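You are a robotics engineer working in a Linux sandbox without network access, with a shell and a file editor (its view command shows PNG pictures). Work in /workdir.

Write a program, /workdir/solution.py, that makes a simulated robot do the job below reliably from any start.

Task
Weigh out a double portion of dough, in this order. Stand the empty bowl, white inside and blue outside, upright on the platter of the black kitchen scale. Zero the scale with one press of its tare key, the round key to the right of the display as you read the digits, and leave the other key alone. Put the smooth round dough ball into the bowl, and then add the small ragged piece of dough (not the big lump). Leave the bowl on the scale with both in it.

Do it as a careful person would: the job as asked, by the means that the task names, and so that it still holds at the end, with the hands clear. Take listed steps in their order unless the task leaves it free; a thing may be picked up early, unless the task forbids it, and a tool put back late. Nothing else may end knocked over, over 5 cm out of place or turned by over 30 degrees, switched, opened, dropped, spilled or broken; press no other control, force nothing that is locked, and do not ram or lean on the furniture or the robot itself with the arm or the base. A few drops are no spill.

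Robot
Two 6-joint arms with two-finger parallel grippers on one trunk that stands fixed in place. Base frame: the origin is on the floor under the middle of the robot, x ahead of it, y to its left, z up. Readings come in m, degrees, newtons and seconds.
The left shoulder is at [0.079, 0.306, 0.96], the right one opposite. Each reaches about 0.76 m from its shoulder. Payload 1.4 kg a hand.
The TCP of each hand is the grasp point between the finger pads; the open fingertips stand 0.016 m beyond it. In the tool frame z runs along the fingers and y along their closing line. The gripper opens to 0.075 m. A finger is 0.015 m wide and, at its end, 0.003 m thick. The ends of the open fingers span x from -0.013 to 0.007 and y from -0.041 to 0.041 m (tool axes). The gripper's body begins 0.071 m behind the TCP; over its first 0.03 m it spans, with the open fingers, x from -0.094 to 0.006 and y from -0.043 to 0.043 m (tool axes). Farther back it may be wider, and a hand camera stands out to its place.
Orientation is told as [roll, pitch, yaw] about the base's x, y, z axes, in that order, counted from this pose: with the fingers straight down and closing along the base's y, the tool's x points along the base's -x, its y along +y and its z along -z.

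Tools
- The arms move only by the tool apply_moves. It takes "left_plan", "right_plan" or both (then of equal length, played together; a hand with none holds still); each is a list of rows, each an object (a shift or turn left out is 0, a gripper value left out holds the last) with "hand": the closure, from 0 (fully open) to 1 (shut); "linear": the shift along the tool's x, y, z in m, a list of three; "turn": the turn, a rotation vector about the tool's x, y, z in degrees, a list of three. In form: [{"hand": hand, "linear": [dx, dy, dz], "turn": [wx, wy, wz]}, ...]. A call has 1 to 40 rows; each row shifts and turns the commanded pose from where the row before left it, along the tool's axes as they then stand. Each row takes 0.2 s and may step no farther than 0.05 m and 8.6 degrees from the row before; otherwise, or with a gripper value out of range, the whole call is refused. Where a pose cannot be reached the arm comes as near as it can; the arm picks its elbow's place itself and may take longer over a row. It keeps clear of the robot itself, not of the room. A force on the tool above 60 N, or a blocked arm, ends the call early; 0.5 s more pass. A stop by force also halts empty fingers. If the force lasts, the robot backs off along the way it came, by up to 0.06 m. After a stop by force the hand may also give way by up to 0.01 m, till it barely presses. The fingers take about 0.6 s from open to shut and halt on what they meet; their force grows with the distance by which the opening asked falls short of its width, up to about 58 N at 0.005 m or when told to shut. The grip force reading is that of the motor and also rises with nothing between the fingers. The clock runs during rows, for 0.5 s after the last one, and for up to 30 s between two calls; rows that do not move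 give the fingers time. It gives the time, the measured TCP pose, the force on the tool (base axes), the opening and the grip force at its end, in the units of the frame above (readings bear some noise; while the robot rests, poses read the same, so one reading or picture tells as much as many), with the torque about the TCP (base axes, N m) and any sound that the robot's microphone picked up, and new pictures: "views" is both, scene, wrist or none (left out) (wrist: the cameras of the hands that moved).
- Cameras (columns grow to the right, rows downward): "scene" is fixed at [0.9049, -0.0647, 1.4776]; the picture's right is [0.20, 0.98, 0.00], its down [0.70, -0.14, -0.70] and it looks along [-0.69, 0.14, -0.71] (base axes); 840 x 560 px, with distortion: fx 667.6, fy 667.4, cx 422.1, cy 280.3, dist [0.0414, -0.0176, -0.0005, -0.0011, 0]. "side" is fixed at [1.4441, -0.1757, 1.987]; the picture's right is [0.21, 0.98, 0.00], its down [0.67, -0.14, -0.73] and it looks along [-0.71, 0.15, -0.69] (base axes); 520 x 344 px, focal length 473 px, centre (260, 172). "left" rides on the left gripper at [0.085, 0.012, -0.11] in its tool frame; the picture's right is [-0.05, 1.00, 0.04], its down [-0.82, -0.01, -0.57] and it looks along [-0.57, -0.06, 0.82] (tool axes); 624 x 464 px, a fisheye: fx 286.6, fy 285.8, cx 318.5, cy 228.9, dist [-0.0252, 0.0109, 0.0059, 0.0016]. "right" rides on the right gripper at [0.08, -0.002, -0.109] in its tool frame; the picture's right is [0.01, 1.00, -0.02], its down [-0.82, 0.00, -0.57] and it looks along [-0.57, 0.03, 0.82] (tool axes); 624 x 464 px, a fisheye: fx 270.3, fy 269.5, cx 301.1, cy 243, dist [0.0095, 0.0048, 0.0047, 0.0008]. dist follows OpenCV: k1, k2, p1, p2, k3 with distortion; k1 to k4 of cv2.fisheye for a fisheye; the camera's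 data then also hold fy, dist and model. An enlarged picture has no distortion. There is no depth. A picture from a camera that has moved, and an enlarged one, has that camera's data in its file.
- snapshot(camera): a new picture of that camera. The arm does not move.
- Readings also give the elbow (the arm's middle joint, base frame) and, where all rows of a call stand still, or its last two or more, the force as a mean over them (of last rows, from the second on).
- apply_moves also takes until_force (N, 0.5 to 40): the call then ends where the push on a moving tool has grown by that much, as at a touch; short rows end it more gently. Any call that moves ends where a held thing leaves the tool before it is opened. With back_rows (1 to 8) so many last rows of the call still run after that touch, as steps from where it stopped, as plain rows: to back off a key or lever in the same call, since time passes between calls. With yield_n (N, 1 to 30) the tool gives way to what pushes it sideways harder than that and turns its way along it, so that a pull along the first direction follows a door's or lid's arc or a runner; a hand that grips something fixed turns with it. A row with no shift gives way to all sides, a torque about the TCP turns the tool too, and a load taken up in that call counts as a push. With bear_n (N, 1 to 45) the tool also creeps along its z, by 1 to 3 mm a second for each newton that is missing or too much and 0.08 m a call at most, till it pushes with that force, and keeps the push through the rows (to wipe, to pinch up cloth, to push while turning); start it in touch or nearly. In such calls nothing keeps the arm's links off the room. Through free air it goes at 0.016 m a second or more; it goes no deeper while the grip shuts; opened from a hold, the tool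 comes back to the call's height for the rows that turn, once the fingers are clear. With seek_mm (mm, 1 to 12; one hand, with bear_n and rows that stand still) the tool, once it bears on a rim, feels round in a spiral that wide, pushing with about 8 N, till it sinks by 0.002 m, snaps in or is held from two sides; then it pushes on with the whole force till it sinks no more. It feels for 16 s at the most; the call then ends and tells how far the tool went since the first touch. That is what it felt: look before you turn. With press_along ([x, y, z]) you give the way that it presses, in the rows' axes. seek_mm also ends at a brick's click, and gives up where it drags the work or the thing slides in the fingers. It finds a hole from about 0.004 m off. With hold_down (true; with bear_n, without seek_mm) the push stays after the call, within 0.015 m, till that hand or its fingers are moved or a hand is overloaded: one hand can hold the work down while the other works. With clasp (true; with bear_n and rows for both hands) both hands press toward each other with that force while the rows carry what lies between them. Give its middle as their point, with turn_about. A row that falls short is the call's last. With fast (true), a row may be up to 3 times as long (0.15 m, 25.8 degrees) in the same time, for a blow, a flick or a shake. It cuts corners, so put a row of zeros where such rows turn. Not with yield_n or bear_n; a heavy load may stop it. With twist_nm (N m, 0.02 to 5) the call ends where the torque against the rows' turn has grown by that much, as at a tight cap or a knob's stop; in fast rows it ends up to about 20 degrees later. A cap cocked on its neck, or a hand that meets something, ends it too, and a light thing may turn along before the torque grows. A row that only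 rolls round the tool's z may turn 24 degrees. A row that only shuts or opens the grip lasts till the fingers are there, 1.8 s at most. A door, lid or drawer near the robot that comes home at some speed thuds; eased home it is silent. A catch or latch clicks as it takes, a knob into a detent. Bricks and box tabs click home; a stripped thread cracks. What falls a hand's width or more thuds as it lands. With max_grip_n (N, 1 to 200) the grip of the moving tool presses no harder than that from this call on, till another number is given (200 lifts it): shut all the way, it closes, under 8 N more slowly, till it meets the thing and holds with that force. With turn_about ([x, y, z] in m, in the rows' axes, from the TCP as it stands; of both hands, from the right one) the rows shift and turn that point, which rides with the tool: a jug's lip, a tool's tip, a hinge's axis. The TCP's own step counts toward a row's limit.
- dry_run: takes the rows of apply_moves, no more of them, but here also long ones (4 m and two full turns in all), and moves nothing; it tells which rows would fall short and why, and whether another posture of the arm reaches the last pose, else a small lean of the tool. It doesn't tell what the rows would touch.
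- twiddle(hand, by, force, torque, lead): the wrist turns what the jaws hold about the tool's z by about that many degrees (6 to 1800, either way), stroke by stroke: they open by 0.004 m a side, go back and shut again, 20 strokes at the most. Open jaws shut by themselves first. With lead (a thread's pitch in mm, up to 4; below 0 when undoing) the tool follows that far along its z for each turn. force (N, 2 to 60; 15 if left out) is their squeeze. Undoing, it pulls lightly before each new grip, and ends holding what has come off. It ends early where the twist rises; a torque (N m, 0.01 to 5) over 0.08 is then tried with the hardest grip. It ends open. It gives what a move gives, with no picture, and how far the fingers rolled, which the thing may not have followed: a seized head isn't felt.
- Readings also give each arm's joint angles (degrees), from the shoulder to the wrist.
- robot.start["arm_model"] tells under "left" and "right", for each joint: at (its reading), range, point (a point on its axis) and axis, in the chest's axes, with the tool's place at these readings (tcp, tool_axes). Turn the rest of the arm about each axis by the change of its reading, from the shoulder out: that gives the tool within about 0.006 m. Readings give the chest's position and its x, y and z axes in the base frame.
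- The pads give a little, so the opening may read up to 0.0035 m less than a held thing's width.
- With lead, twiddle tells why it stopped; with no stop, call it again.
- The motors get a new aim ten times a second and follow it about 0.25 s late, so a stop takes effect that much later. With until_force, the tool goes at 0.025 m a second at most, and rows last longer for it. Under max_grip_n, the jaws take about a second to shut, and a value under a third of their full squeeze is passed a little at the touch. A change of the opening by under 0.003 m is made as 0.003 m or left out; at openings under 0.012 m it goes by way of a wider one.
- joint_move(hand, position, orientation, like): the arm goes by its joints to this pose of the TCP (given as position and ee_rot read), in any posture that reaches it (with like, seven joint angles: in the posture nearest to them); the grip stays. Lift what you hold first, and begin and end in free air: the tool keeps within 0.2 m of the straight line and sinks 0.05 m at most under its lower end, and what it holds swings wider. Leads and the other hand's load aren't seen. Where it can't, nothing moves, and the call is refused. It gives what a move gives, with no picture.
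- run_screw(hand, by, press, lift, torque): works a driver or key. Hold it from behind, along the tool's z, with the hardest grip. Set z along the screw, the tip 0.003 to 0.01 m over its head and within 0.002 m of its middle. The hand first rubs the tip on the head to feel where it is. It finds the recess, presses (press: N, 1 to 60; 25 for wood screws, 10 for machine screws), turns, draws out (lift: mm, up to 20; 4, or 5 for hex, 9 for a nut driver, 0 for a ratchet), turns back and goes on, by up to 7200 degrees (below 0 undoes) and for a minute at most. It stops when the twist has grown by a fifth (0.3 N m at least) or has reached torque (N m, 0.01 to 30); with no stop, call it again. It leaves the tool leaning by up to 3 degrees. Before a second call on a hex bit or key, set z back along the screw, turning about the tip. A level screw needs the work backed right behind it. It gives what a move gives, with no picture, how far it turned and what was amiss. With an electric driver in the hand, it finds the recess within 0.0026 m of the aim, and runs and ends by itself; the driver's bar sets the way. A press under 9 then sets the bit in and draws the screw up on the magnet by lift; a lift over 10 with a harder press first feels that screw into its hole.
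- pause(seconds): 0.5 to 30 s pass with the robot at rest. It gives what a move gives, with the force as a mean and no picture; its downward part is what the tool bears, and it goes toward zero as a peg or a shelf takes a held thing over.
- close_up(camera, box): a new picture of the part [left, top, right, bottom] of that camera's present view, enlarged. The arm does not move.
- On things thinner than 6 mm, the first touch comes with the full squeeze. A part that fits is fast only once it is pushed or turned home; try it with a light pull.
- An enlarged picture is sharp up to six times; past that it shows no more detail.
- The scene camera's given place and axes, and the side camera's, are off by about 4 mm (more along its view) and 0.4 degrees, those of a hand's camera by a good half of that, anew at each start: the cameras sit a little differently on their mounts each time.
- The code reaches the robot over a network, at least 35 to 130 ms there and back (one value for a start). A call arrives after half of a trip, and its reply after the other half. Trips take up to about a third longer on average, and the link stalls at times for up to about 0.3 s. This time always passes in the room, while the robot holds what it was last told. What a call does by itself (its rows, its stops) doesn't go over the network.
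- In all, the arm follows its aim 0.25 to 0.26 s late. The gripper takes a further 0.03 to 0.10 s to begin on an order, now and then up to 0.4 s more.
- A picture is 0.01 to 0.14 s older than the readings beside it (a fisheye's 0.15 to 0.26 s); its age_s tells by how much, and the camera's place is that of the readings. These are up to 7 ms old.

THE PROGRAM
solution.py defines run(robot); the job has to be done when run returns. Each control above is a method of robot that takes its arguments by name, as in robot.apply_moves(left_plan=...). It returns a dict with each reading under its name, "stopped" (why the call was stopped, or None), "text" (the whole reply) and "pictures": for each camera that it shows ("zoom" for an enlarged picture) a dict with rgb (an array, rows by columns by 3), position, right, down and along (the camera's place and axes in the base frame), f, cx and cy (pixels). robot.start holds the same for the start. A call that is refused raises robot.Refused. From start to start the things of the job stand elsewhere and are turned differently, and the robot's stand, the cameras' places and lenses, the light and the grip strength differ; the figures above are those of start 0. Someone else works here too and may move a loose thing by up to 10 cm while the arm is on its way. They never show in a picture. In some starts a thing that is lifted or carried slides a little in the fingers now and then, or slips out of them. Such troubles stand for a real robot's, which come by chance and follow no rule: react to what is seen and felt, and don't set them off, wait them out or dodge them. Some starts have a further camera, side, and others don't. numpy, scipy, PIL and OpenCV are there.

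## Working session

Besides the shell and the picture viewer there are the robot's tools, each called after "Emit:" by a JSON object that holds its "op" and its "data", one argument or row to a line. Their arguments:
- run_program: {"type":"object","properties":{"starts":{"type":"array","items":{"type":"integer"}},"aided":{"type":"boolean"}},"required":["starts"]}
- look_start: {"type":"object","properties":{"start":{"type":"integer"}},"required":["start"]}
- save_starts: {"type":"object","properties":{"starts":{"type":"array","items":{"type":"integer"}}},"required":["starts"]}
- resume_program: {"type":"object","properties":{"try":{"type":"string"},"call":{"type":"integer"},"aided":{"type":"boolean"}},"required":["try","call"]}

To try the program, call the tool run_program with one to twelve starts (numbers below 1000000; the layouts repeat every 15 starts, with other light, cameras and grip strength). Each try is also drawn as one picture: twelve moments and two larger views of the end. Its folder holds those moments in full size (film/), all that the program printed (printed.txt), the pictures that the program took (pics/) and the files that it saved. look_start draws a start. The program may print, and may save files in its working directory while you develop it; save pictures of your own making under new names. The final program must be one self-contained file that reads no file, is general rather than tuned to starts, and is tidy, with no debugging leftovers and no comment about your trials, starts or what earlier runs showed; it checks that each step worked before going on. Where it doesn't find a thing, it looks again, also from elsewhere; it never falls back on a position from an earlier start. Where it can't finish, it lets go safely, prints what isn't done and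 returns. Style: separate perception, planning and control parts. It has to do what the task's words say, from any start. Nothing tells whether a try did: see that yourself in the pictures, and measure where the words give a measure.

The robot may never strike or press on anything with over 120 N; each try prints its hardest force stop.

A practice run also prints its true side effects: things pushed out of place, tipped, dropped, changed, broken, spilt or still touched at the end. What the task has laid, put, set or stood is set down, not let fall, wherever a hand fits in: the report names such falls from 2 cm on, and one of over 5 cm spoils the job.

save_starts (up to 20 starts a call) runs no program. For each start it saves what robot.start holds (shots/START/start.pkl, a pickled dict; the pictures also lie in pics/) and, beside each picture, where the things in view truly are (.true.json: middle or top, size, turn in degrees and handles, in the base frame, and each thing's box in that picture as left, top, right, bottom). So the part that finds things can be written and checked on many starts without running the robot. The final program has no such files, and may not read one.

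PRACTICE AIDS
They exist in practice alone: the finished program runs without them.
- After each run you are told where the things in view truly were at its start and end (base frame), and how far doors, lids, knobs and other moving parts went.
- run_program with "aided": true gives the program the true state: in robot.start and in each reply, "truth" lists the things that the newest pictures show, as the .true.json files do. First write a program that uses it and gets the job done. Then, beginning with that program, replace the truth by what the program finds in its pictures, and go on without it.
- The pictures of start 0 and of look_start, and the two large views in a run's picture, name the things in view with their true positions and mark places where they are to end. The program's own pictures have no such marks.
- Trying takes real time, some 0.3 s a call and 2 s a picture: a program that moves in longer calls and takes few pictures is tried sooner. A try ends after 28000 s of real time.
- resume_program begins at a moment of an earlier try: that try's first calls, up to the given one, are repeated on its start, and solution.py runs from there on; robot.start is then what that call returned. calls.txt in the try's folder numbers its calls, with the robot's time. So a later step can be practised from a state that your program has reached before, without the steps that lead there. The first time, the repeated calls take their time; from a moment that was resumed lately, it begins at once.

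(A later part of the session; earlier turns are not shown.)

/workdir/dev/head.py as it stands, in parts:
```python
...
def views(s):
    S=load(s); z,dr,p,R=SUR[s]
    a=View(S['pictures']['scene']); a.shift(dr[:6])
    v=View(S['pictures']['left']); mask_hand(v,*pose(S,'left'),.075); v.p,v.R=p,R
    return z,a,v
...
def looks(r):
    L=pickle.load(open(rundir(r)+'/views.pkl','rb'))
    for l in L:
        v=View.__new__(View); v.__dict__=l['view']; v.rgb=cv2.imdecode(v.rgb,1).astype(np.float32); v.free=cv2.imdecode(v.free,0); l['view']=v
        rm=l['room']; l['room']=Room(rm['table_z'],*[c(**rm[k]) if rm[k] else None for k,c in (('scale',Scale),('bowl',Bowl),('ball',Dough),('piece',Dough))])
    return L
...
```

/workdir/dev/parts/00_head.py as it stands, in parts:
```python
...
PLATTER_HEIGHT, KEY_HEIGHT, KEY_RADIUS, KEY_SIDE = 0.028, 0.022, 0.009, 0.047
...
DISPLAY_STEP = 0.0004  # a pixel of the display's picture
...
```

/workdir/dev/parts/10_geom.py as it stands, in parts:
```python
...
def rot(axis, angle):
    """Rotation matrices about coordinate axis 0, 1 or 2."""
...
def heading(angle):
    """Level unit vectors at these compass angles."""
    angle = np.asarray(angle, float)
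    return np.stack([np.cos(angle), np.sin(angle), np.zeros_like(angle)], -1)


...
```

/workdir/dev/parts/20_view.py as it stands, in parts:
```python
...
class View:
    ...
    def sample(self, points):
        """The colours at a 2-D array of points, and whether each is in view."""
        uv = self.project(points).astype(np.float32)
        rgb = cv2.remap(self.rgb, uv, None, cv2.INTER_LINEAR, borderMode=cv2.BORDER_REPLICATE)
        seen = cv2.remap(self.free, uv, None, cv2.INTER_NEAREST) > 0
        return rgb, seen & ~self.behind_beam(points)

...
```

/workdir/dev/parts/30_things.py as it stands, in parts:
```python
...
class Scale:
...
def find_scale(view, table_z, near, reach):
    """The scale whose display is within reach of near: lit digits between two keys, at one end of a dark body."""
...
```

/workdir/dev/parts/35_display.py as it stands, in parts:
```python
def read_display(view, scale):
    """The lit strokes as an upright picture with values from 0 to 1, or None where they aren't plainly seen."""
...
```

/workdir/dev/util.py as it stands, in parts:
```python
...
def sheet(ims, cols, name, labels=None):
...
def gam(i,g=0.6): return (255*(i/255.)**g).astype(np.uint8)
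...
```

```bash
cd /workdir/runs; cat > ../dev/lg.sh <<'E'
#!/bin/bash
# lg.sh start from_time to_time
d=$(ls -d /workdir/runs/*_start$1 | tail -1)
awk -v a=${2:-0} -v b=${3:-9999} '$1>=a && $1<=b' $d/log.txt | grep -v " route \|scene view" | sed -e 's/ cpu [0-9.]*//' -e 's/\[ */[/g' -e 's/  */ /g' -e 's/ F \[[^]]*\]//' -e "s/\"[a-z]* joints allow[^\"]*\", //" | cut -c1-170
E
chmod +x ../dev/lg.sh; ../dev/lg.sh 1 40 90; echo; ../dev/lg.sh 7 20 125
```

```text
 45.3 #26 truth moved cereal bowl [0.287, -0.08, 0.782] 1
 46.4 #28 arrived [-2.6 -1.6 -1.1] gap 0.0112 42.0
 47.6 #30 truth moved cereal bowl [0.288, -0.08, 0.779] 1
 47.6 #30 sink 0.0 [259.8 -147.2 805.2] [2.5, 1.3, -2.1]
 48.5 #32 truth moved cereal bowl [0.29, -0.078, 0.778] 0
 48.5 #32 sink 0.0 [261.7 -145.8 804. ] [-0.3, -0.5, -0.5]
 49.4 #34 truth moved cereal bowl [0.293, -0.076, 0.778] 1
 49.4 #34 sink 3.0 [264.2 -143.5 803.1] [0.9, 0.4, 0.3]
 50.3 #36 truth moved cereal bowl [0.296, -0.073, 0.779] 2
 50.3 #36 sink 5.1 [266.7 -141.1 802.2] [0.2, -1.0, 2.3]
 50.3 #36 == release
 52.4 #39 grip 0.0304 0.1
 55.6 #42 look 5 right ok area 0.038 jump [-0.5 0.6 -0.2] tcp [265.9 -148.4 142.6]
 55.6 #42 find bowl hand [294.3 -72.6 815.8] err [-1.7 -0.6 37.8] score 1.00
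 62.3 #44 arrived [-2. -0.3 -0.3] gap 0.0304 0.1
 62.3 #44 == read_scale
 62.3 #44 plan look [-41 37 73 68 0 -46] ypr [4 -2 0] clear [170 171 124 148 140 72 203 188 503 231 45]
 65.8 #47 arrived [-1.7 -0.7 -0.2] gap 0.0752 0.1
 66.6 #48 look 6 left ok area 0.126 jump [-0.5 0.8 -0.2] tcp [347.6 10.5 186.7]
 66.6 #48 find scale hand [265. 33.9 741.8] err [-2. -0.1 4.8] score 1.19
 66.6 #48 find bowl hand [294.5 -72.2 815.8] err [-1.5 -0.2 37.8] score 1.00
 66.6 #48 contents 435 [273.7 -29.2 771.3]
 66.6 #48 == tare
 68.8 #49 grip 0.0 40.7
 68.8 #49 plan press the key [-38 37 114 29 16 -52] ypr [11 12 -10] clear [27 37 125 5 44 22 109 86 105 69 149]
 73.7 #51 arrived [-1.6 1.8 -1.5] gap 0.0 40.6
 74.5 #52 look 7 left ok area 0.049 jump [1.5 1.8 0.4] tcp [265.4 45.7 61.7]
 74.5 #52 find scale hand NONE
 74.5 #52 PRINT Trouble: the scale isn't under the hand.
 74.5 #52 == withdraw
 78.1 #54 arrived [0.6 0.5 0.6] gap 0.0 40.5
 78.1 #54 == tare
 78.1 #54 == read_scale
 78.1 #54 plan look [-46 35 73 65 -5 -45] ypr [-3 -9 0] clear [180 158 82 158 151 81 250 237 467 243 53]
 80.9 #56 arrived [-1.4 -0.1 -1.3] gap 0.0 40.2
 81.7 #57 look 8 left ok area 0.139 jump [-0.4 -0.1 -0.6] tcp [336.2 -14.5 195. ]
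 81.7 #57 find scale hand [264.7 33.9 741.8] err [-2.3 -0.1 4.8] score 1.23
 81.7 #57 find bowl hand [294.5 -72.4 815.8] err [-1.5 -0.4 37.8] score 0.98
 81.7 #57 contents 0 0
 81.7 #57 one_digit False
 81.7 #57 reading_change 0.69
 81.7 #57 one_digit False
 81.7 #57 PRINT Trouble: the display doesn't show zero.
 81.7 #57 == withdraw
 84.7 #59 arrived [0.8 0. 0.5] gap 0.0 40.9
 84.7 #59 == tare
 84.7 #59 == read_scale
 84.7 #59 plan look [-45 36 72 67 -3 -47] ypr [2 -6 0] clear [178 164 96 156 145 79 244 229 484 241 48]
 87.6 #61 arrived [2.5 -0.7 1.9] gap 0.0 40.6
 88.4 #62 look 9 left ok area 0.142 jump [-1.1 -1.1 0.4] tcp [343.6 -8.3 196.5]
 88.4 #62 find scale hand [264.9 34.2 741.8] err [-2.1 0.2 4.8] score 1.25
 88.4 #62 find bowl hand [294.5 -72.2 815.8] err [-1.5 -0.2 37.8] score 1.00
 88.4 #62 contents 0 0
 88.4 #62 one_digit False
 88.4 #62 reading_change 0.67
 88.4 #62 one_digit False
 88.4 #62 PRINT Trouble: the display doesn't show zero.
 88.4 #62 == withdraw

 21.1 #10 arrived [0.1 -0.2 -1.7] gap 0.0399 0.0
 21.9 #11 look 2 right ok area 0.070 jump [-0.8 1.6 -0.4] tcp [490.7 -109.7 107.5]
 21.9 #11 find bowl hand [568.9 -144.5 783.4] err [4.9 -4.5 34.4] score 1.00
 21.9 #11 plan take the bowl [30 53 77 35 12 -30] ypr [61 -5 -19] clear [34 261 161 110 261 15 393 388 767 88 130]
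 26.3 #13 arrived [-2.4 0.4 0. ] gap 0.0399 0.0
 27.3 #14 truth moved cereal bowl [0.568, -0.14, 0.75] 1
 28.3 #15 grip 0.0115 50.3
 30.3 #17 truth moved cereal bowl [0.564, -0.141, 0.771] 0
 31.1 #18 look 3 right ok area 0.034 jump [-0. -0.1 -1.1] tcp [501.9 -113.9 77.7]
 31.1 #18 held [566.4 -145. 804.9] [0.015 -0.005 1. ] ([1.5, 0.8, 1.3], [0.009, 0.008, 1.0], 0.96)
 31.1 #18 held [567.9 -144.1 806.2] [0.009 0.008 1. ] ([-0.1, 0.1, 0.0], [0.009, 0.008, 1.0], 0.96)
 31.1 #19 find scale scene [278.2 130.3 737.4] err [1.2 -4.7 1.4] score 1.79
 31.1 #19 plan set the bowl down [48 30 104 30 -14 -109] ypr [161 -5 -18] clear [56 103 11 34 72 191 185 297 147 16]
 39.9 #21 truth moved cereal bowl [0.398, 0.097, 0.787] 22
 39.9 #21 truth moved tare key [0.267, 0.151, 0.736] None
 39.9 #21 truth moved kitchen scale [0.353, 0.138, 0.729] 0
 39.9 #21 truth moved power key [0.33, 0.221, 0.736] None
 41.2 #23 truth moved cereal bowl [0.386, 0.093, 0.778] 2
 42.4 #25 truth moved cereal bowl [0.388, 0.094, 0.784] 2
 42.4 #25 arrived [-2.8 -4.6 -5.9] gap 0.0046 49.6
 43.2 #26 look 4 right ok area 0.084 jump [-1. -5.5 -1.1] tcp [365.3 22.7 103.2]
 43.2 #26 held [385.3 92.7 829.7] [0.014 0.032 0.999] ([0.3, -16.0, 10.8], [0.104, 0.111, 0.988], 0.64)
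 43.2 #26 held [385.6 76.7 840.5] [0.104 0.111 0.988] ([-1.2, -5.4, 4.5], [0.097, 0.143, 0.985], 0.68)
 43.2 #26 find scale hand NONE
 43.2 #26 scale_stands True
 43.2 #26 plan set the bowl down [48 33 104 26 -14 -110] ypr [161 -5 -18] clear [36 95 11 14 58 184 178 290 128 16]
 46.5 #28 truth moved cereal bowl [0.391, 0.107, 0.778] 2
 46.5 #28 arrived [-0.5 1.3 3.5] gap 0.0046 50.3
 47.4 #30 sink 2.4 [370. 34.4 808.7] [-0.2, -0.2, 0.3]
 48.2 #32 truth moved cereal bowl [0.393, 0.11, 0.778] 3
 48.2 #32 sink 5.1 [370.8 36.1 808.4] [-0.8, -0.9, 1.6]
 48.2 #32 == release
 50.4 #35 grip 0.0297 0.1
 53.7 #38 look 5 right ok area 0.113 jump [-1.3 1.5 1.4] tcp [371.1 24.3 150.5]
 53.7 #38 find bowl hand [394.7 107.9 811.4] err [0.7 -3.1 34.4] score 1.00
 60.5 #40 arrived [3.9 -1. 4. ] gap 0.0297 0.0
 60.5 #40 == read_scale
 60.5 #40 plan look [-11 32 87 68 11 -57] ypr [44 14 0] clear [164 195 243 142 132 68 229 208 566 206 44]
 64.7 #43 arrived [0. -0.3 -0.1] gap 0.0749 0.0
 65.5 #44 look 6 left ok area 0.151 jump [1.8 -2.1 2. ] tcp [392.4 164.7 182.5]
 65.5 #44 find scale hand [267.2 147.3 737.4] err [0.2 -3.7 1.4] score 1.70
 65.5 #44 find bowl hand [394.6 107.1 811.4] err [0.6 -3.9 34.4] score 1.00
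 65.5 #44 contents 0 0
 65.5 #44 PRINT Trouble: the bowl doesn't stand in the middle of the platter.
 65.5 #44 == withdraw
 69.0 #46 arrived [0.7 0.1 -0.3] gap 0.0749 0.2
 69.0 #46 == place_bowl
 69.0 #46 == search scale
 69.0 #47 find scale scene [257.7 125.7 737.4] err [-9.3 -25.3 1.4] score 0.96
 69.0 #47 == search bowl
 69.0 #48 find bowl scene [394.7 108.2 811.4] err [0.7 -2.8 34.4] score 1.00
 70.7 #49 grip 0.0399 0.1
 70.7 #49 plan take the bowl [-47 42 90 46 -20 -19] ypr [-32 -5 19] clear [61 85 179 39 140 15 218 248 232 115 100]
 70.7 #49 plan look [-14 32 83 67 5 -63] ypr [45 6 0] clear [170 227 274 148 164 72 264 243 668 221 46]
 74.5 #51 arrived [-0.9 0.5 -2. ] gap 0.0399 0.0
 75.3 #52 look 7 left ok area 0.161 jump [-0.7 0.5 -0.3] tcp [410.5 153.3 183.8]
 75.3 #52 find bowl hand [394.5 107.2 811.4] err [0.5 -3.8 34.4] score 1.00
 75.3 #52 plan take the bowl [-43 52 73 60 -19 -36] ypr [-12 -5 19] clear [61 104 190 39 152 15 253 261 299 116 65]
 81.9 #56 arrived [1.5 -1. 0.5] gap 0.0399 0.0
 82.6 #57 look 8 left ok area 0.092 jump [4.2 2.2 -1. ] tcp [382.6 27.8 137.1]
 82.6 #57 find bowl hand [394.9 108.2 811.4] err [0.9 -2.8 34.4] score 1.00
 82.6 #57 plan take the bowl [-43 54 68 64 -17 -40] ypr [-8 -4 19] clear [62 111 196 40 154 14 257 263 320 116 54]
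 88.1 #61 arrived [-0.3 0.6 -1.2] gap 0.0399 0.1
 89.1 #62 truth moved cereal bowl [0.4, 0.11, 0.778] 2
 90.0 #63 grip 0.0115 49.8
 91.7 #65 truth moved cereal bowl [0.403, 0.108, 0.802] 2
 92.5 #66 look 9 left ok area 0.043 jump [-1.1 -1.6 -1.2] tcp [386. 35.1 106.2]
 92.5 #66 held [396.6 105.8 834.7] [-0.004 0.013 1. ] ([6.8, -1.3, 2.7], [-0.008, -0.027, 1.0], 0.91)
 92.5 #66 held [403.4 104.4 837.5] [-0.008 -0.027 1. ] ([0.1, 0.1, -0.1], [-0.009, -0.028, 1.0], 0.93)
 92.5 #67 find scale scene [267.8 145.9 737.4] err [0.8 -5.1 1.4] score 1.35
 92.5 #67 plan set the bowl down [-43 47 74 64 -15 -45] ypr [-3 -4 16] clear [56 110 181 34 73 177 172 313 148 53]
 96.1 #69 truth moved cereal bowl [0.376, 0.113, 0.804] 1
 96.1 #69 arrived [1.2 -3. 0.4] gap 0.0112 50.4
 96.8 #70 look 10 left ok area 0.048 jump [0.9 1.4 -0.1] tcp [365.8 39.3 110.4]
 96.8 #70 held [377.4 110.5 838.9] [-0.004 0.009 1. ] ([-0.1, 0.6, 0.4], [-0.003, 0.012, 1.0], 0.97)
 96.8 #70 held [377.3 111.1 839.2] [-0.003 0.012 1. ] ([-0.0, -0.2, 0.1], [-0.002, 0.012, 1.0], 0.97)
 96.8 #70 find scale hand [254.2 148.3 737.4] err [-12.8 -2.7 1.4] score 0.88
 96.8 #70 plan set the bowl down [-43 47 79 61 -14 -48] ypr [0 -4 16] clear [36 92 172 14 58 157 156 260 127 64]
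100.0 #72 truth moved cereal bowl [0.363, 0.117, 0.788] 0
100.0 #72 arrived [1.5 -0.5 3.1] gap 0.0112 49.8
101.3 #74 truth moved cereal bowl [0.361, 0.118, 0.781] 0
101.3 #74 sink 0.0 [353.5 43.2 800.7] [-1.5, 1.6, -2.5]
102.1 #76 sink 0.0 [354. 43.1 799.3] [-2.2, 0.5, -1.3]
103.0 #78 sink 0.0 [354.3 43.1 797.1] [-1.3, 0.7, -0.9]
103.9 #80 sink 0.9 [354.3 43. 796.9] [-0.9, 1.7, -0.3]
104.8 #82 sink 3.8 [354.1 42.9 796.8] [2.2, -1.6, -0.4]
105.6 #84 sink 6.5 [354.2 43. 796.5] [0.8, -1.2, 1.9]
105.6 #84 == release
107.9 #87 grip 0.0304 0.0
111.1 #90 look 11 left ok area 0.101 jump [0.2 0.6 0.6] tcp [351.2 38.4 141.7]
111.1 #90 find bowl hand [362.2 115.8 811.4] err [0.2 -2.2 34.4] score 1.00
111.1 #90 == read_scale
111.1 #90 plan look [-17 29 90 68 8 -49] ypr [30 11 0] clear [167 185 224 145 146 71 233 223 541 212 45]
115.1 #92 arrived [-1.3 2. 0.4] gap 0.0304 0.0
115.9 #93 look 12 left ok area 0.148 jump [-1.5 -1.7 1.1] tcp [364.4 151.2 184.9]
115.9 #93 find scale hand [266.6 147.5 737.4] err [-0.4 -3.5 1.4] score 1.52
115.9 #93 find bowl hand [361.5 114.8 811.4] err [-0.5 -3.2 34.4] score 0.97
115.9 #93 contents 0 0
115.9 #93 == tare
118.0 #94 grip 0.0 35.8
118.0 #94 plan press the key [-27 12 156 -1 -1 -101] ypr [71 0 -13] clear [27 28 105 5 59 16 93 88 101 80 40]
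123.3 #96 arrived [-1.3 0.8 -1.5] gap 0.0 35.6
124.1 #97 look 13 left ok area 0.028 jump [-1. 2. -1.] tcp [256.8 154.9 60.4]
124.1 #97 find scale hand NONE
124.1 #97 PRINT Trouble: the scale isn't under the hand.
124.1 #97 == withdraw
```

```bash
cd /workdir/runs; ../dev/lg.sh 3 | grep "find\|PRINT\|plan press\|moved\|reading\|contents\|one_digit\|TEXT" | cut -c1-130; echo;  ../dev/lg.sh 12 | grep "find\|PRINT\|plan press\|moved\|reading\|contents\|one_digit\|TEXT"| cut -c1-130
```

```text
 1.1 #1 find scale scene [241.2 272.4 749. ] err [0.2 -0.6 -1. ] score 1.89
 1.1 #1 find bowl scene [556. 27.5 795. ] err [0. -5.5 32. ] score 1.00
 1.1 #1 find ball scene [140.5 403.6 739.5] err [-1.5 -0.4 -1.5] score 0.90
 1.1 #1 find piece scene [220.5 461.5 736. ] err [-1.5 -0.5 -1. ] score 1.02
 1.1 #2 find scale scene [241.2 272.4 749. ] err [0.2 -0.6 -1. ] score 1.89
 1.1 #3 find bowl scene [556. 27.5 795. ] err [0. -5.5 32. ] score 1.00
 13.4 #8 find bowl hand [556.7 28.8 795. ] err [0.7 -4.2 32. ] score 1.00
 20.0 #10 truth moved cereal bowl [0.588, -0.016, 0.763] 0
 20.8 #11 find bowl hand [590.5 -21.4 795. ] err [2.5 -5.4 32. ] score 1.00
 24.9 #14 find bowl hand [589.9 -21.1 795. ] err [1.9 -5.1 32. ] score 1.00
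 31.8 #19 truth moved cereal bowl [0.593, -0.02, 0.765] 2
 35.0 #22 truth moved cereal bowl [0.588, -0.018, 0.784] 1
 35.8 #24 find scale scene [241.2 272.4 749. ] err [0.2 -0.6 -1. ] score 1.89
 42.0 #26 truth moved cereal bowl [0.347, 0.245, 0.818] 1
 43.3 #27 find scale hand [262.6 271.3 749. ] err [21.6 -1.7 -1. ] score 0.99
 46.8 #29 truth moved cereal bowl [0.376, 0.261, 0.818] 0
 47.5 #30 find scale hand NONE
 50.7 #32 truth moved cereal bowl [0.377, 0.26, 0.799] 1
 51.5 #34 truth moved cereal bowl [0.378, 0.259, 0.795] 1
 52.4 #36 truth moved cereal bowl [0.377, 0.26, 0.792] 1
 60.5 #48 find bowl hand [379.1 261.4 823. ] err [0.1 -0.6 32. ] score 1.00
 68.0 #51 find scale hand [240.5 271.9 749. ] err [-0.5 -1.1 -1. ] score 1.72
 68.0 #51 find bowl hand [378.5 261.1 823. ] err [-0.5 -0.9 32. ] score 1.00
 68.0 #51 contents 0 0
 68.0 #51 PRINT Trouble: the bowl doesn't stand in the middle of the platter.
 71.8 #54 find scale scene [241.2 272.4 749. ] err [0.2 -0.6 -1. ] score 1.73
 71.8 #55 find bowl scene [377.5 259.8 823. ] err [-1.5 -2.2 32. ] score 1.00
 78.1 #59 find bowl hand [378.5 261. 823. ] err [-0.5 -1. 32. ] score 1.00
 84.2 #66 find bowl hand [378.2 259.4 823. ] err [-0.8 -2.6 32. ] score 1.00
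 90.1 #69 truth moved cereal bowl [0.38, 0.258, 0.792] 2
 92.7 #72 truth moved cereal bowl [0.385, 0.26, 0.816] 1
 93.4 #74 find scale scene [241.6 273.1 749. ] err [0.6 0.1 -1. ] score 1.73
 97.1 #76 truth moved cereal bowl [0.354, 0.251, 0.817] 1
 97.9 #77 find scale hand [240.5 272.3 749. ] err [-0.5 -0.7 -1. ] score 1.45
101.0 #79 truth moved cereal bowl [0.349, 0.246, 0.798] 0
101.8 #81 truth moved cereal bowl [0.35, 0.246, 0.794] 0
102.6 #83 truth moved cereal bowl [0.352, 0.246, 0.791] 0
109.6 #93 find bowl hand [350.5 243. 823. ] err [-0.5 -3. 32. ] score 1.00
114.3 #96 find scale hand [240.6 271.9 749. ] err [-0.4 -1.1 -1. ] score 1.58
114.3 #96 find bowl hand [350.4 244.2 823. ] err [-0.6 -1.8 32. ] score 1.00
114.3 #96 contents 0 0
116.2 #97 plan press the key [11 8 155 14 8 -59] ypr [66 8 -5] clear [27 24 66 5 47 18 114 105 74 76 48]
123.9 #100 find scale hand [303.6 192.3 749. ] err [62.6 -80.7 -1. ] score 0.83
123.9 #100 plan press the key [-43 34 120 34 -30 -16] ypr [-31 4 30] clear [26 27 106 4 74 6 239 260 52 65 133]
138.2 #105 find scale hand [238.8 272.2 749. ] err [-2.2 -0.8 -1. ] score 1.24
138.2 #105 plan press the key [5 4 156 16 -1 -70] ypr [72 0 -1] clear [28 22 64 6 54 16 122 119 75 86 46]
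153.1 #110 find scale hand [307.3 195.4 749. ] err [66.3 -77.6 -1. ] score 0.87
153.1 #110 plan press the key [-20 17 137 18 -8 -62] ypr [39 -9 -2] clear [27 37 146 5 76 0 227 231 123 90 95]
162.8 #112 truth moved cereal bowl [0.352, 0.243, 0.806] 49
163.8 #114 truth moved cereal bowl [0.349, 0.24, 0.81] 53
166.8 #119 find scale hand [239.9 271.3 749. ] err [-1.1 -1.7 -1. ] score 1.71
166.8 #119 plan press the key [5 4 156 16 -1 -71] ypr [72 0 -2] clear [28 21 63 6 54 15 122 119 78 86 45]
176.3 #121 truth moved cereal bowl [0.374, 0.267, 0.791] 0
178.3 #124 find scale hand [251.3 244.7 749. ] err [9.3 -28.3 -1. ] score 0.92
178.3 #124 plan press the key [-3 -2 163 7 -1 -92] ypr [85 0 -9] clear [28 20 62 6 51 10 114 136 80 83 26]
178.3 #124 PRINT Trouble: the hand didn't get near the scale.
188.9 #129 find scale hand [240.6 272.1 749. ] err [-1.4 -0.9 -1. ] score 1.79
188.9 #129 find bowl hand [373.9 265.3 823. ] err [-0.1 -1.7 32. ] score 1.00
188.9 #129 contents 0 0
188.9 #129 one_digit False
188.9 #129 reading_change 0.13
190.6 #130 plan press the key [4 6 154 18 -2 -70] ypr [70 0 0] clear [28 24 66 6 54 20 127 121 85 86 50]
197.5 #135 find scale hand [251. 244.7 749. ] err [9. -28.3 -1. ] score 0.85
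197.5 #135 plan press the key [-3 4 156 15 -2 -87] ypr [80 0 -3] clear [28 30 78 6 58 20 127 139 108 86 46]
203.0 #140 find scale hand NONE
203.0 #140 PRINT Trouble: the scale isn't under the hand.
212.7 #145 find scale hand [240.8 272. 749. ] err [-1.2 -1. -1. ] score 1.71
212.7 #145 find bowl hand [374.1 265.3 823. ] err [0.1 -1.7 32. ] score 1.00
212.7 #145 contents 0 0
212.7 #145 one_digit False
212.7 #145 reading_change 0.14
214.3 #146 plan press the key [-23 6 153 18 -2 58] ypr [-85 0 0] clear [28 25 68 6 75 22 145 157 71 86 52]
221.0 #151 find scale hand [239.8 273.5 749. ] err [-2.2 0.5 -1. ] score 1.45
221.0 #151 plan press the key [-23 5 154 18 -2 63] ypr [-89 0 0] clear [28 24 67 6 75 24 143 157 68 86 50]
226.3 #159 TEXT ['heard: click']
234.2 #166 find scale hand [240.3 272.3 749. ] err [-1.7 -0.7 -1. ] score 1.70
234.2 #166 find bowl hand [373.9 265.3 823. ] err [-0.1 -1.7 32. ] score 1.00
234.2 #166 contents 0 0
234.2 #166 one_digit True
241.7 #170 find ball hand NONE
246.6 #173 find ball hand NONE
251.4 #176 find ball hand NONE
251.4 #176 PRINT Trouble: the hand's camera doesn't see the ball.
261.1 #182 find ball hand NONE
266.6 #185 find ball hand NONE
270.8 #188 find ball hand NONE
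270.8 #188 PRINT Trouble: the hand's camera doesn't see the ball.
282.2 #194 find ball hand [140.9 403.5 739.5] err [-1.1 -0.5 -1.5] score 0.93
289.2 #197 find ball hand NONE
305.1 #207 truth moved dough ball [0.298, 0.465, 0.788] None
305.9 #208 find ball hand NONE
314.2 #210 truth moved dough ball [0.375, 0.269, 0.855] None
315.0 #211 find bowl hand [374.2 265.8 823. ] err [0.2 -1.2 32. ] score 1.00
318.2 #213 truth moved dough ball [0.376, 0.268, 0.782] None
320.2 #216 truth moved dough ball [0.385, 0.271, 0.778] None
326.1 #221 find scale hand [240.1 272.2 749. ] err [-1.9 -0.8 -1. ] score 1.67
326.1 #221 find bowl hand [373.9 265.7 823. ] err [-0.1 -1.3 32. ] score 1.00
326.1 #221 contents 874 [383.4 262.9 778.5]
326.1 #221 reading_change 0.94
333.0 #225 find piece hand [221.5 460.8 736. ] err [-0.5 -1.2 -1. ] score 1.00
339.8 #230 find piece hand NONE
348.4 #233 truth moved torn dough piece [0.222, 0.459, 0.737] None
355.5 #239 truth moved torn dough piece [0.281, 0.484, 0.804] None
356.2 #240 find piece hand NONE
363.3 #242 truth moved torn dough piece [0.354, 0.282, 0.851] None
364.1 #243 find bowl hand [374. 265.9 823. ] err [0. -1.1 32. ] score 1.00
367.2 #245 truth moved torn dough piece [0.352, 0.281, 0.784] None
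369.0 #248 truth moved torn dough piece [0.353, 0.28, 0.774] None
374.9 #253 find scale hand [240.6 272.1 749. ] err [-1.4 -0.9 -1. ] score 1.62
374.9 #253 find bowl hand [373.7 265.8 823. ] err [-0.3 -1.2 32. ] score 1.00
374.9 #253 contents 1957 [364.3 275.7 778.5]
374.9 #253 reading_change 0.81
379.1 #255 PRINT Done: the bowl stands on the zeroed scale with both portions of dough in it.

 1.2 #1 find scale scene [263.1 231. 740.8] err [-1.9 -3. -6.2] score 1.93
 1.2 #1 find bowl scene [548.3 15.9 786.8] err [1.3 -3.1 26.8] score 1.00
 1.2 #1 find ball scene [148.5 316. 731.3] err [1.5 -0. -6.7] score 0.77
 1.2 #1 find piece scene [214.8 386. 727.8] err [-3.2 -0. -6.2] score 1.00
 1.2 #2 find scale scene [263.1 231. 740.8] err [-1.9 -3. -6.2] score 1.93
 1.2 #3 find bowl scene [548.3 15.9 786.8] err [1.3 -3.1 26.8] score 1.00
 12.9 #8 find bowl hand [548.2 14.2 786.8] err [1.2 -4.8 26.8] score 1.00
 23.8 #13 find bowl hand [548.1 15.3 786.8] err [1.1 -3.7 26.8] score 1.00
 29.7 #16 truth moved cereal bowl [0.551, 0.018, 0.762] 2
 33.1 #19 truth moved cereal bowl [0.548, 0.02, 0.781] 2
 34.0 #21 find scale scene [263.1 231. 740.8] err [-1.9 -3. -6.2] score 1.86
 39.5 #23 truth moved cereal bowl [0.369, 0.193, 0.816] 2
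 40.4 #24 find scale hand [261.8 234.7 740.8] err [-3.2 0.7 -6.2] score 1.21
 43.5 #26 truth moved cereal bowl [0.371, 0.192, 0.797] 1
 45.5 #30 truth moved cereal bowl [0.372, 0.192, 0.792] 1
 46.7 #32 truth moved cereal bowl [0.371, 0.192, 0.788] 1
 54.5 #42 find bowl hand [369.4 184.9 814.8] err [-0.6 -5.1 26.8] score 0.99
 59.4 #45 find scale hand [262.3 230.9 740.8] err [-2.7 -3.1 -6.2] score 1.26
 59.4 #45 find bowl hand [370. 186.4 814.8] err [-0. -3.6 26.8] score 1.00
 59.4 #45 contents 0 0
 61.5 #46 plan press the key [-6 11 152 11 1 -72] ypr [67 0 -6] clear [28 39 102 6 57 22 118 105 92 84 55]
 68.8 #49 find scale hand [209.9 235.6 740.8] err [-55.1 1.6 -6.2] score 0.77
 68.8 #49 plan press the key [-6 15 149 26 1 -74] ypr [69 5 9] clear [27 23 75 5 66 30 84 92 50 77 64]
 75.0 #52 find scale hand [263.9 232.5 740.8] err [-1.1 -1.5 -6.2] score 1.21
 75.0 #52 plan press the key [-6 11 153 11 1 -72] ypr [67 0 -6] clear [28 39 102 6 57 22 118 104 94 84 54]
 81.5 #55 find scale hand [277. 194.9 740.8] err [12. -39.1 -6.2] score 0.76
 81.5 #55 plan press the key [-17 7 162 -7 -3 -95] ypr [79 0 -18] clear [27 45 82 5 45 14 104 112 116 78 29]
 88.1 #58 find scale hand NONE
 88.1 #58 PRINT Trouble: the scale isn't under the hand.
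 99.4 #63 find scale hand [263.2 231.1 740.8] err [-1.8 -2.9 -6.2] score 1.24
 99.4 #63 find bowl hand [370.2 186.5 814.8] err [0.2 -3.5 26.8] score 1.00
 99.4 #63 contents 0 0
 99.4 #63 one_digit False
 99.4 #63 reading_change 0.18
101.3 #64 plan press the key [-6 11 153 11 1 -71] ypr [67 0 -6] clear [28 38 102 6 57 22 118 105 88 84 55]
108.0 #67 find scale hand [209.6 236.5 740.8] err [-55.4 2.5 -6.2] score 0.80
108.0 #67 plan press the key [-6 15 149 26 1 -73] ypr [69 5 10] clear [27 23 75 5 65 31 83 90 51 76 64]
114.3 #70 find scale hand [263.6 232.3 740.8] err [-1.4 -1.7 -6.2] score 1.26
114.3 #70 plan press the key [-6 11 153 11 1 -72] ypr [67 0 -6] clear [28 39 102 6 57 22 118 105 90 84 55]
120.6 #73 find scale hand [210. 237. 740.8] err [-55. 3. -6.2] score 0.78
120.6 #73 plan press the key [-8 14 149 27 -1 -76] ypr [70 2 10] clear [27 22 76 5 66 31 83 95 49 80 64]
126.7 #76 find scale hand [263.6 233. 740.8] err [-1.4 -1. -6.2] score 1.37
126.7 #76 plan press the key [-6 10 153 11 1 -73] ypr [69 0 -6] clear [28 40 102 6 57 23 117 103 95 84 54]
133.0 #79 find scale hand [210.4 238. 740.8] err [-54.6 4. -6.2] score 0.78
133.0 #79 plan press the key [-8 14 149 27 -1 -76] ypr [69 2 10] clear [27 22 75 5 66 31 83 96 49 80 64]
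133.0 #79 PRINT Trouble: the hand didn't get near the scale.
143.0 #84 find scale hand [262.5 232.3 740.8] err [-2.5 -1.7 -6.2] score 1.28
143.0 #84 find bowl hand [369.1 187.4 814.8] err [-0.9 -2.6 26.8] score 1.00
143.0 #84 contents 0 0
143.0 #84 one_digit False
143.0 #84 reading_change 0.21
144.8 #85 plan press the key [-6 10 153 11 1 -72] ypr [67 0 -6] clear [28 38 101 6 57 22 117 104 93 84 54]
151.6 #88 find scale hand [209.2 235.4 740.8] err [-55.8 1.4 -6.2] score 0.80
151.6 #88 plan press the key [-6 15 149 27 2 -73] ypr [68 5 10] clear [27 22 74 5 65 30 84 91 50 76 65]
157.7 #91 find scale hand [263.2 231. 740.8] err [-1.8 -3. -6.2] score 1.12
157.7 #91 plan press the key [-6 10 153 10 1 -73] ypr [68 0 -7] clear [28 39 101 6 58 22 117 104 94 84 53]
164.1 #94 find scale hand [209.8 236.3 740.8] err [-55.2 2.3 -6.2] score 0.81
164.1 #94 plan press the key [-6 15 149 27 1 -73] ypr [69 5 9] clear [27 22 74 5 65 30 84 90 51 77 64]
170.2 #97 find scale hand [263.4 231.5 740.8] err [-1.6 -2.5 -6.2] score 1.19
170.2 #97 plan press the key [-6 10 153 10 1 -73] ypr [68 0 -7] clear [28 38 101 6 58 22 116 104 92 84 52]
176.7 #100 find scale hand [210.1 237.1 740.8] err [-54.9 3.1 -6.2] score 0.79
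176.7 #100 plan press the key [-8 14 149 27 -1 -76] ypr [69 3 10] clear [27 22 74 5 66 30 84 95 50 79 64]
176.7 #100 PRINT Trouble: the hand didn't get near the scale.
187.8 #105 find scale hand [264.1 231.3 740.8] err [-0.9 -2.7 -6.2] score 1.27
187.8 #105 find bowl hand [370.4 187.3 814.8] err [0.4 -2.7 26.8] score 1.00
187.8 #105 contents 0 0
187.8 #105 one_digit False
187.8 #105 reading_change 0.15
189.6 #106 plan press the key [-33 10 153 9 -5 64] ypr [-96 0 8] clear [28 34 98 6 75 20 122 134 90 83 54]
195.5 #109 find scale hand [262.5 234.5 740.8] err [-2.5 0.5 -6.2] score 1.58
195.5 #109 plan press the key [-32 10 153 10 -4 65] ypr [-96 0 8] clear [28 33 96 6 75 21 121 133 92 84 54]
201.5 #117 TEXT ['heard: click']
210.3 #124 find scale hand [262.9 232.5 740.8] err [-2.1 -1.5 -6.2] score 1.47
210.3 #124 find bowl hand [369. 187.9 814.8] err [-1. -2.1 26.8] score 1.00
210.3 #124 contents 0 0
210.3 #124 one_digit True
216.2 #128 find ball hand [144.8 313.5 731.3] err [-2.2 -2.5 -6.7] score 0.90
227.1 #131 find ball hand NONE
230.9 #133 truth moved tare key [0.266, 0.23, 0.747] None
230.9 #133 truth moved power key [0.332, 0.296, 0.747] None
232.1 #135 truth moved power key [0.335, 0.295, 0.747] None
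249.3 #145 truth moved dough ball [0.285, 0.294, 0.844] None
250.3 #147 truth moved dough ball [0.289, 0.289, 0.847] None
251.1 #148 find ball hand NONE
256.2 #150 truth moved dough ball [0.366, 0.195, 0.851] None
257.1 #151 find bowl hand [372.2 185.4 814.8] err [-0.8 -1.6 26.8] score 0.96
260.4 #153 truth moved dough ball [0.371, 0.189, 0.778] None
262.7 #156 truth moved dough ball [0.373, 0.18, 0.775] None
268.9 #161 find scale hand [265.7 227.4 740.8] err [-3.3 -1.6 -6.2] score 1.55
268.9 #161 find bowl hand [372.2 185.8 814.8] err [-0.8 -1.2 26.8] score 1.00
268.9 #161 contents 95 [360. 182.8 770.3]
268.9 #161 reading_change 0.94
273.7 #164 find ball scene NONE
277.9 #167 find ball hand NONE
284.9 #170 find ball hand NONE
291.8 #173 find ball hand NONE
305.1 #178 find ball hand NONE
314.8 #181 find ball hand NONE
320.6 #185 find ball hand NONE
325.6 #188 find ball hand NONE
331.5 #192 find piece hand [214.4 385.2 727.8] err [-3.6 -0.8 -6.2] score 1.06
336.3 #195 find piece hand [204.2 384.4 727.8] err [-13.8 -1.6 -6.2] score 1.10
340.6 #198 find piece hand NONE
348.5 #207 truth moved torn dough piece [0.216, 0.393, 0.734] None
359.5 #213 truth moved torn dough piece [0.275, 0.39, 0.795] None
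360.4 #214 find piece hand NONE
367.9 #216 truth moved torn dough piece [0.397, 0.192, 0.849] None
370.3 #220 truth moved torn dough piece [0.401, 0.189, 0.856] None
371.1 #221 find bowl hand [372.4 184.1 814.8] err [-0.6 -2.9 26.8] score 0.96
374.5 #223 truth moved torn dough piece [0.399, 0.185, 0.785] None
376.7 #226 truth moved torn dough piece [0.398, 0.181, 0.772] None
383.4 #231 find scale hand [265.7 227.5 740.8] err [-3.3 -1.5 -6.2] score 1.42
383.4 #231 find bowl hand [371.6 186. 814.8] err [-1.4 -1. 26.8] score 1.00
383.4 #231 contents 1107 [394.4 180. 770.3]
383.4 #231 reading_change 0.69
390.8 #235 PRINT Done: the bowl stands on the zeroed scale with both portions of dough in it.
```

```bash
cd /workdir/dev; cat > st.py <<'E'
from head import *
# st.py scale cols start:time ...
k=float(sys.argv[1]); ims=[];lab=[]; C={}
for a in sys.argv[3:]:
    s,t=a.split(':'); s=int(s) if s.isdigit() else s
    L=C.setdefault(s,None) or looks(s); C[s]=L
    i=int(np.argmin([abs(l['t']-float(t)) for l in L]))
    ims.append(cv2.resize(gam(L[i]['view'].rgb,.7),None,fx=k,fy=k,interpolation=cv2.INTER_AREA)); lab.append('%s #%d'%(a,i))
sheet(ims,int(sys.argv[2]),'a.png',lab)
E
python st.py .55 4 1:66 1:74 1:81 7:43 7:96 3:43 3:124 12:68 3:241 3:246 12:268 12:336; ./lg.sh 12 216 250
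```

```text
216.2 #128 look 26 left ok area 0.075 jump [0. -1.7 -1.1] tcp [283.6 284.1 129.7]
216.2 #128 find ball hand [144.8 313.5 731.3] err [-2.2 -2.5 -6.7] score 0.90
216.2 #128 plan take the dough ball [5 43 134 38 -3 3] ypr [2 36 0] clear [5 2 10 2 22 21 7 19 4 11 101]
226.3 #130 arrived [1.1 0.5 0.6] gap 0.0415 0.0
227.1 #131 look 27 left ok area 0.021 jump [3.1 1.1 -1.7] tcp [170.1 322.9 45.1]
227.1 #131 find ball hand NONE
227.1 #131 plan take the dough ball [5 44 134 40 -2 5] ypr [0 37 -3] clear [4 6 15 0 20 25 7 18 6 6 104]
230.9 #133 truth moved tare key [0.266, 0.23, 0.747] None
230.9 #133 truth moved power key [0.332, 0.296, 0.747] None
232.1 #135 truth moved power key [0.335, 0.295, 0.747] None
233.2 #137 arrived [-1.3 0.8 0.7] gap 0.0415 0.0
234.3 #138 grip 0.0337 0.2
235.7 #139 grip 0.0306 0.1
236.7 #140 grip 0.0275 0.2
237.8 #141 grip 0.0228 0.8
238.9 #142 grip 0.0184 2.5
239.7 #143 grip 0.018 1.8
249.3 #145 truth moved dough ball [0.285, 0.294, 0.844] None
```

View /workdir/view/a.png

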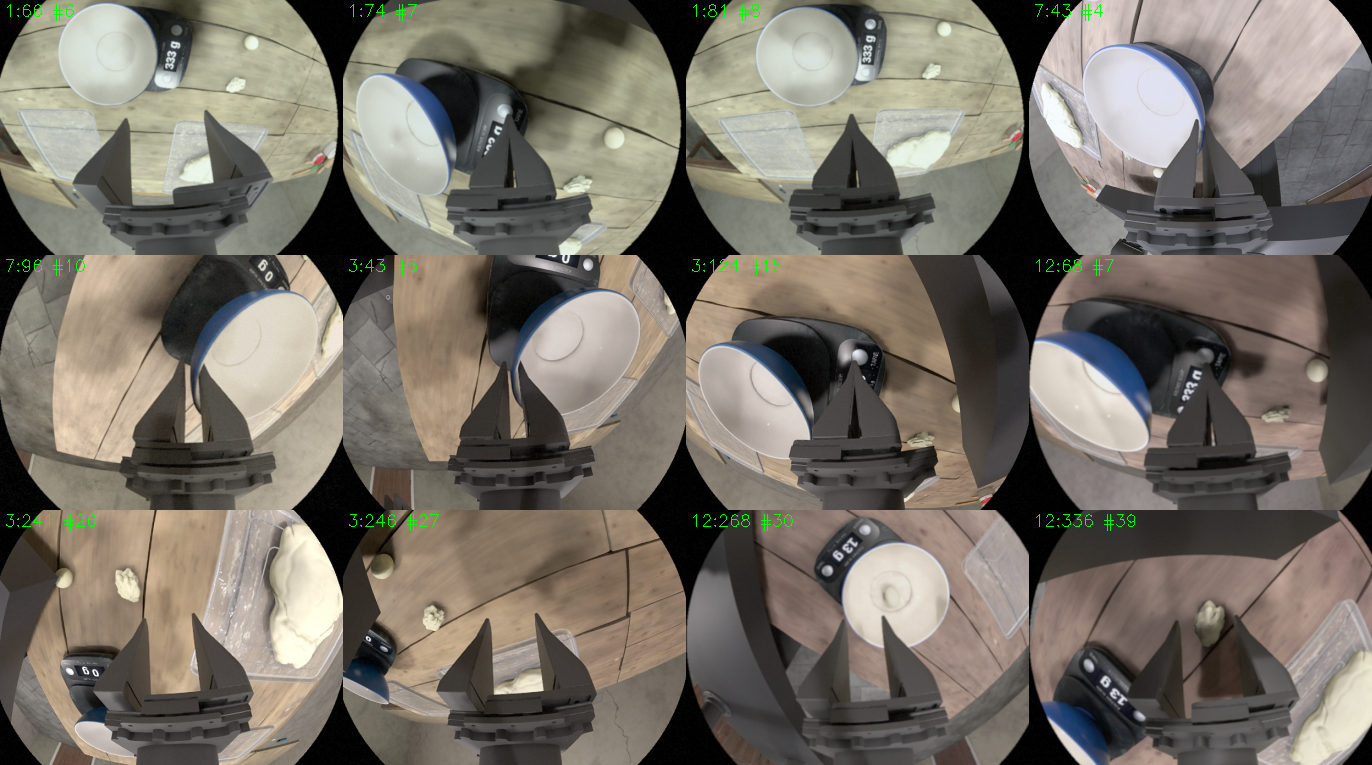

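```bash
cd /workdir/dev; cat >> head.py <<'E'
def all_looks(pat='0*'):
    for d in sorted(glob.glob('/workdir/runs/'+pat)):
        if os.path.exists(d+'/views.pkl'):
            try: L=looks(os.path.basename(d))
            except Exception: continue
            for i,l in enumerate(L): l['id']='%s/%d'%(os.path.basename(d).replace('_start','s'),i); yield l
def true_scale(l):
    T=l['truth']
    if 'tare key' not in T or 'kitchen scale' not in T: return None
    a=np.radians(T['kitchen scale']['yaw']); return Scale(np.r_[T['tare key']['centre'][:2],l['z']+KEY_HEIGHT]-KEY_SIDE*heading(a),a)
E
cat > t_dp.py <<'E'
from head import *
ims=[];lab=[]
for l in all_looks(sys.argv[1]):
    if l['step']=='read_scale' and len(ims)<96:
        v=l['view']; s=find_scale(v,l['z'],true_scale(l).display,.05)
        if not s or s.score<1.1 or l['pose'][0][2]-l['z']<.1: continue
        r=read_display(v,s)
        if r is None: continue
        right, back = np.meshgrid(np.arange(-0.04, 0.04, DISPLAY_STEP), np.arange(0.016, -0.016, -DISPLAY_STEP))
        rgb=v.sample(s.display + np.stack([right, back, 0*right], -1) @ rot(2, s.angle).T)[0]
        ims.append(np.vstack([gam(rgb,.7),np.pad(np.dstack([r*255]*3),((0,0),(17,200-17-r.shape[1]),(0,0))).astype(np.uint8)])); lab.append(l['id'][3:])
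sheet(ims[:42],7,'a.png',lab)
E
python t_dp.py '020*'
```

```text
(no output)
```

View /workdir/view/a.png

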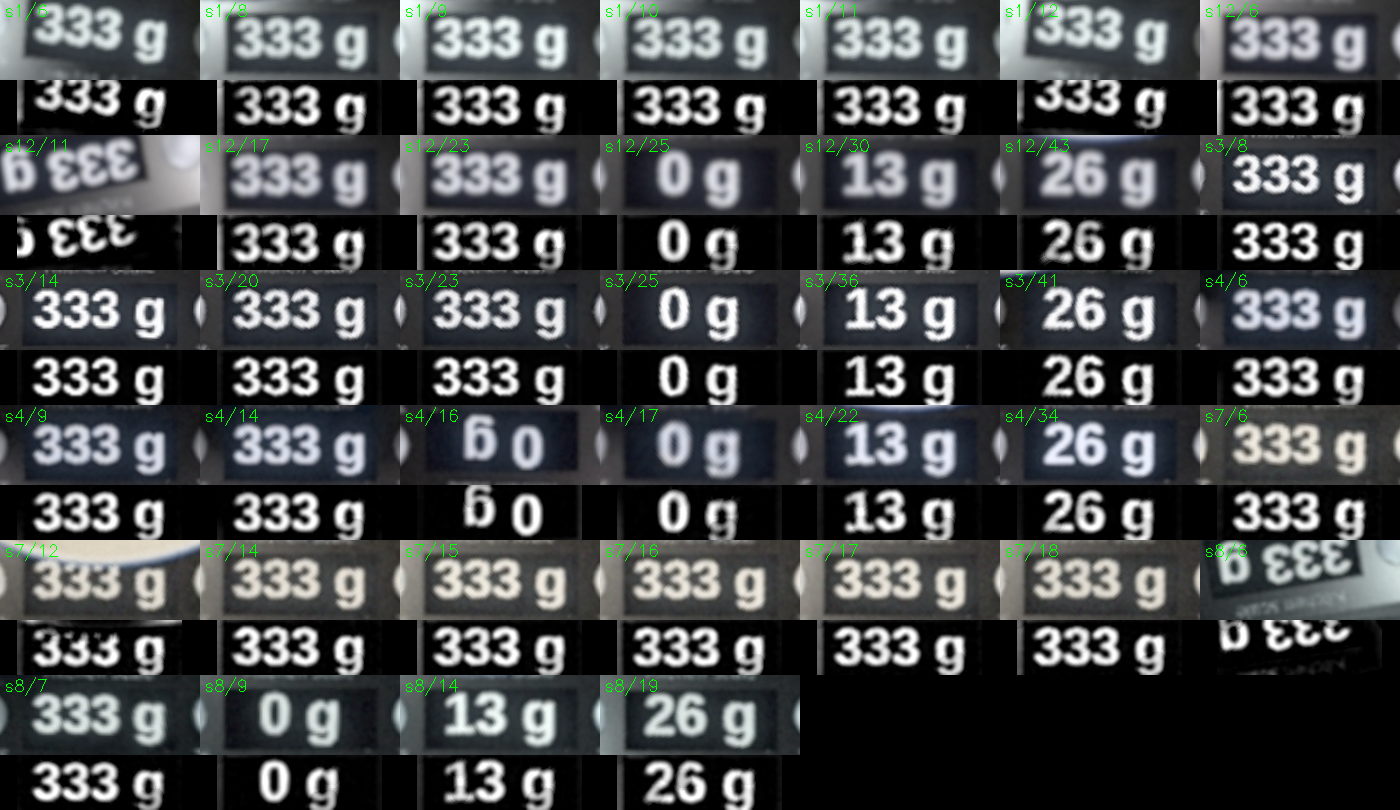

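```bash
cd /workdir/dev; cat > si.py <<'E'
from head import *
# si.py scale cols 020s12/11 ...
k=float(sys.argv[1]); ims=[]; C={}
for a in sys.argv[3:]:
    r,i=a.split('/'); r=r.replace('s','_start')
    if r not in C: C[r]=looks(r)
    ims.append(cv2.resize(gam(C[r][int(i)]['view'].rgb,.7),None,fx=k,fy=k,interpolation=cv2.INTER_AREA))
sheet(ims,int(sys.argv[2]),'a.png',sys.argv[3:])
E
python si.py .55 4 020s12/11 020s4/16 020s8/6 020s1/12
```

```text
(no output)
```

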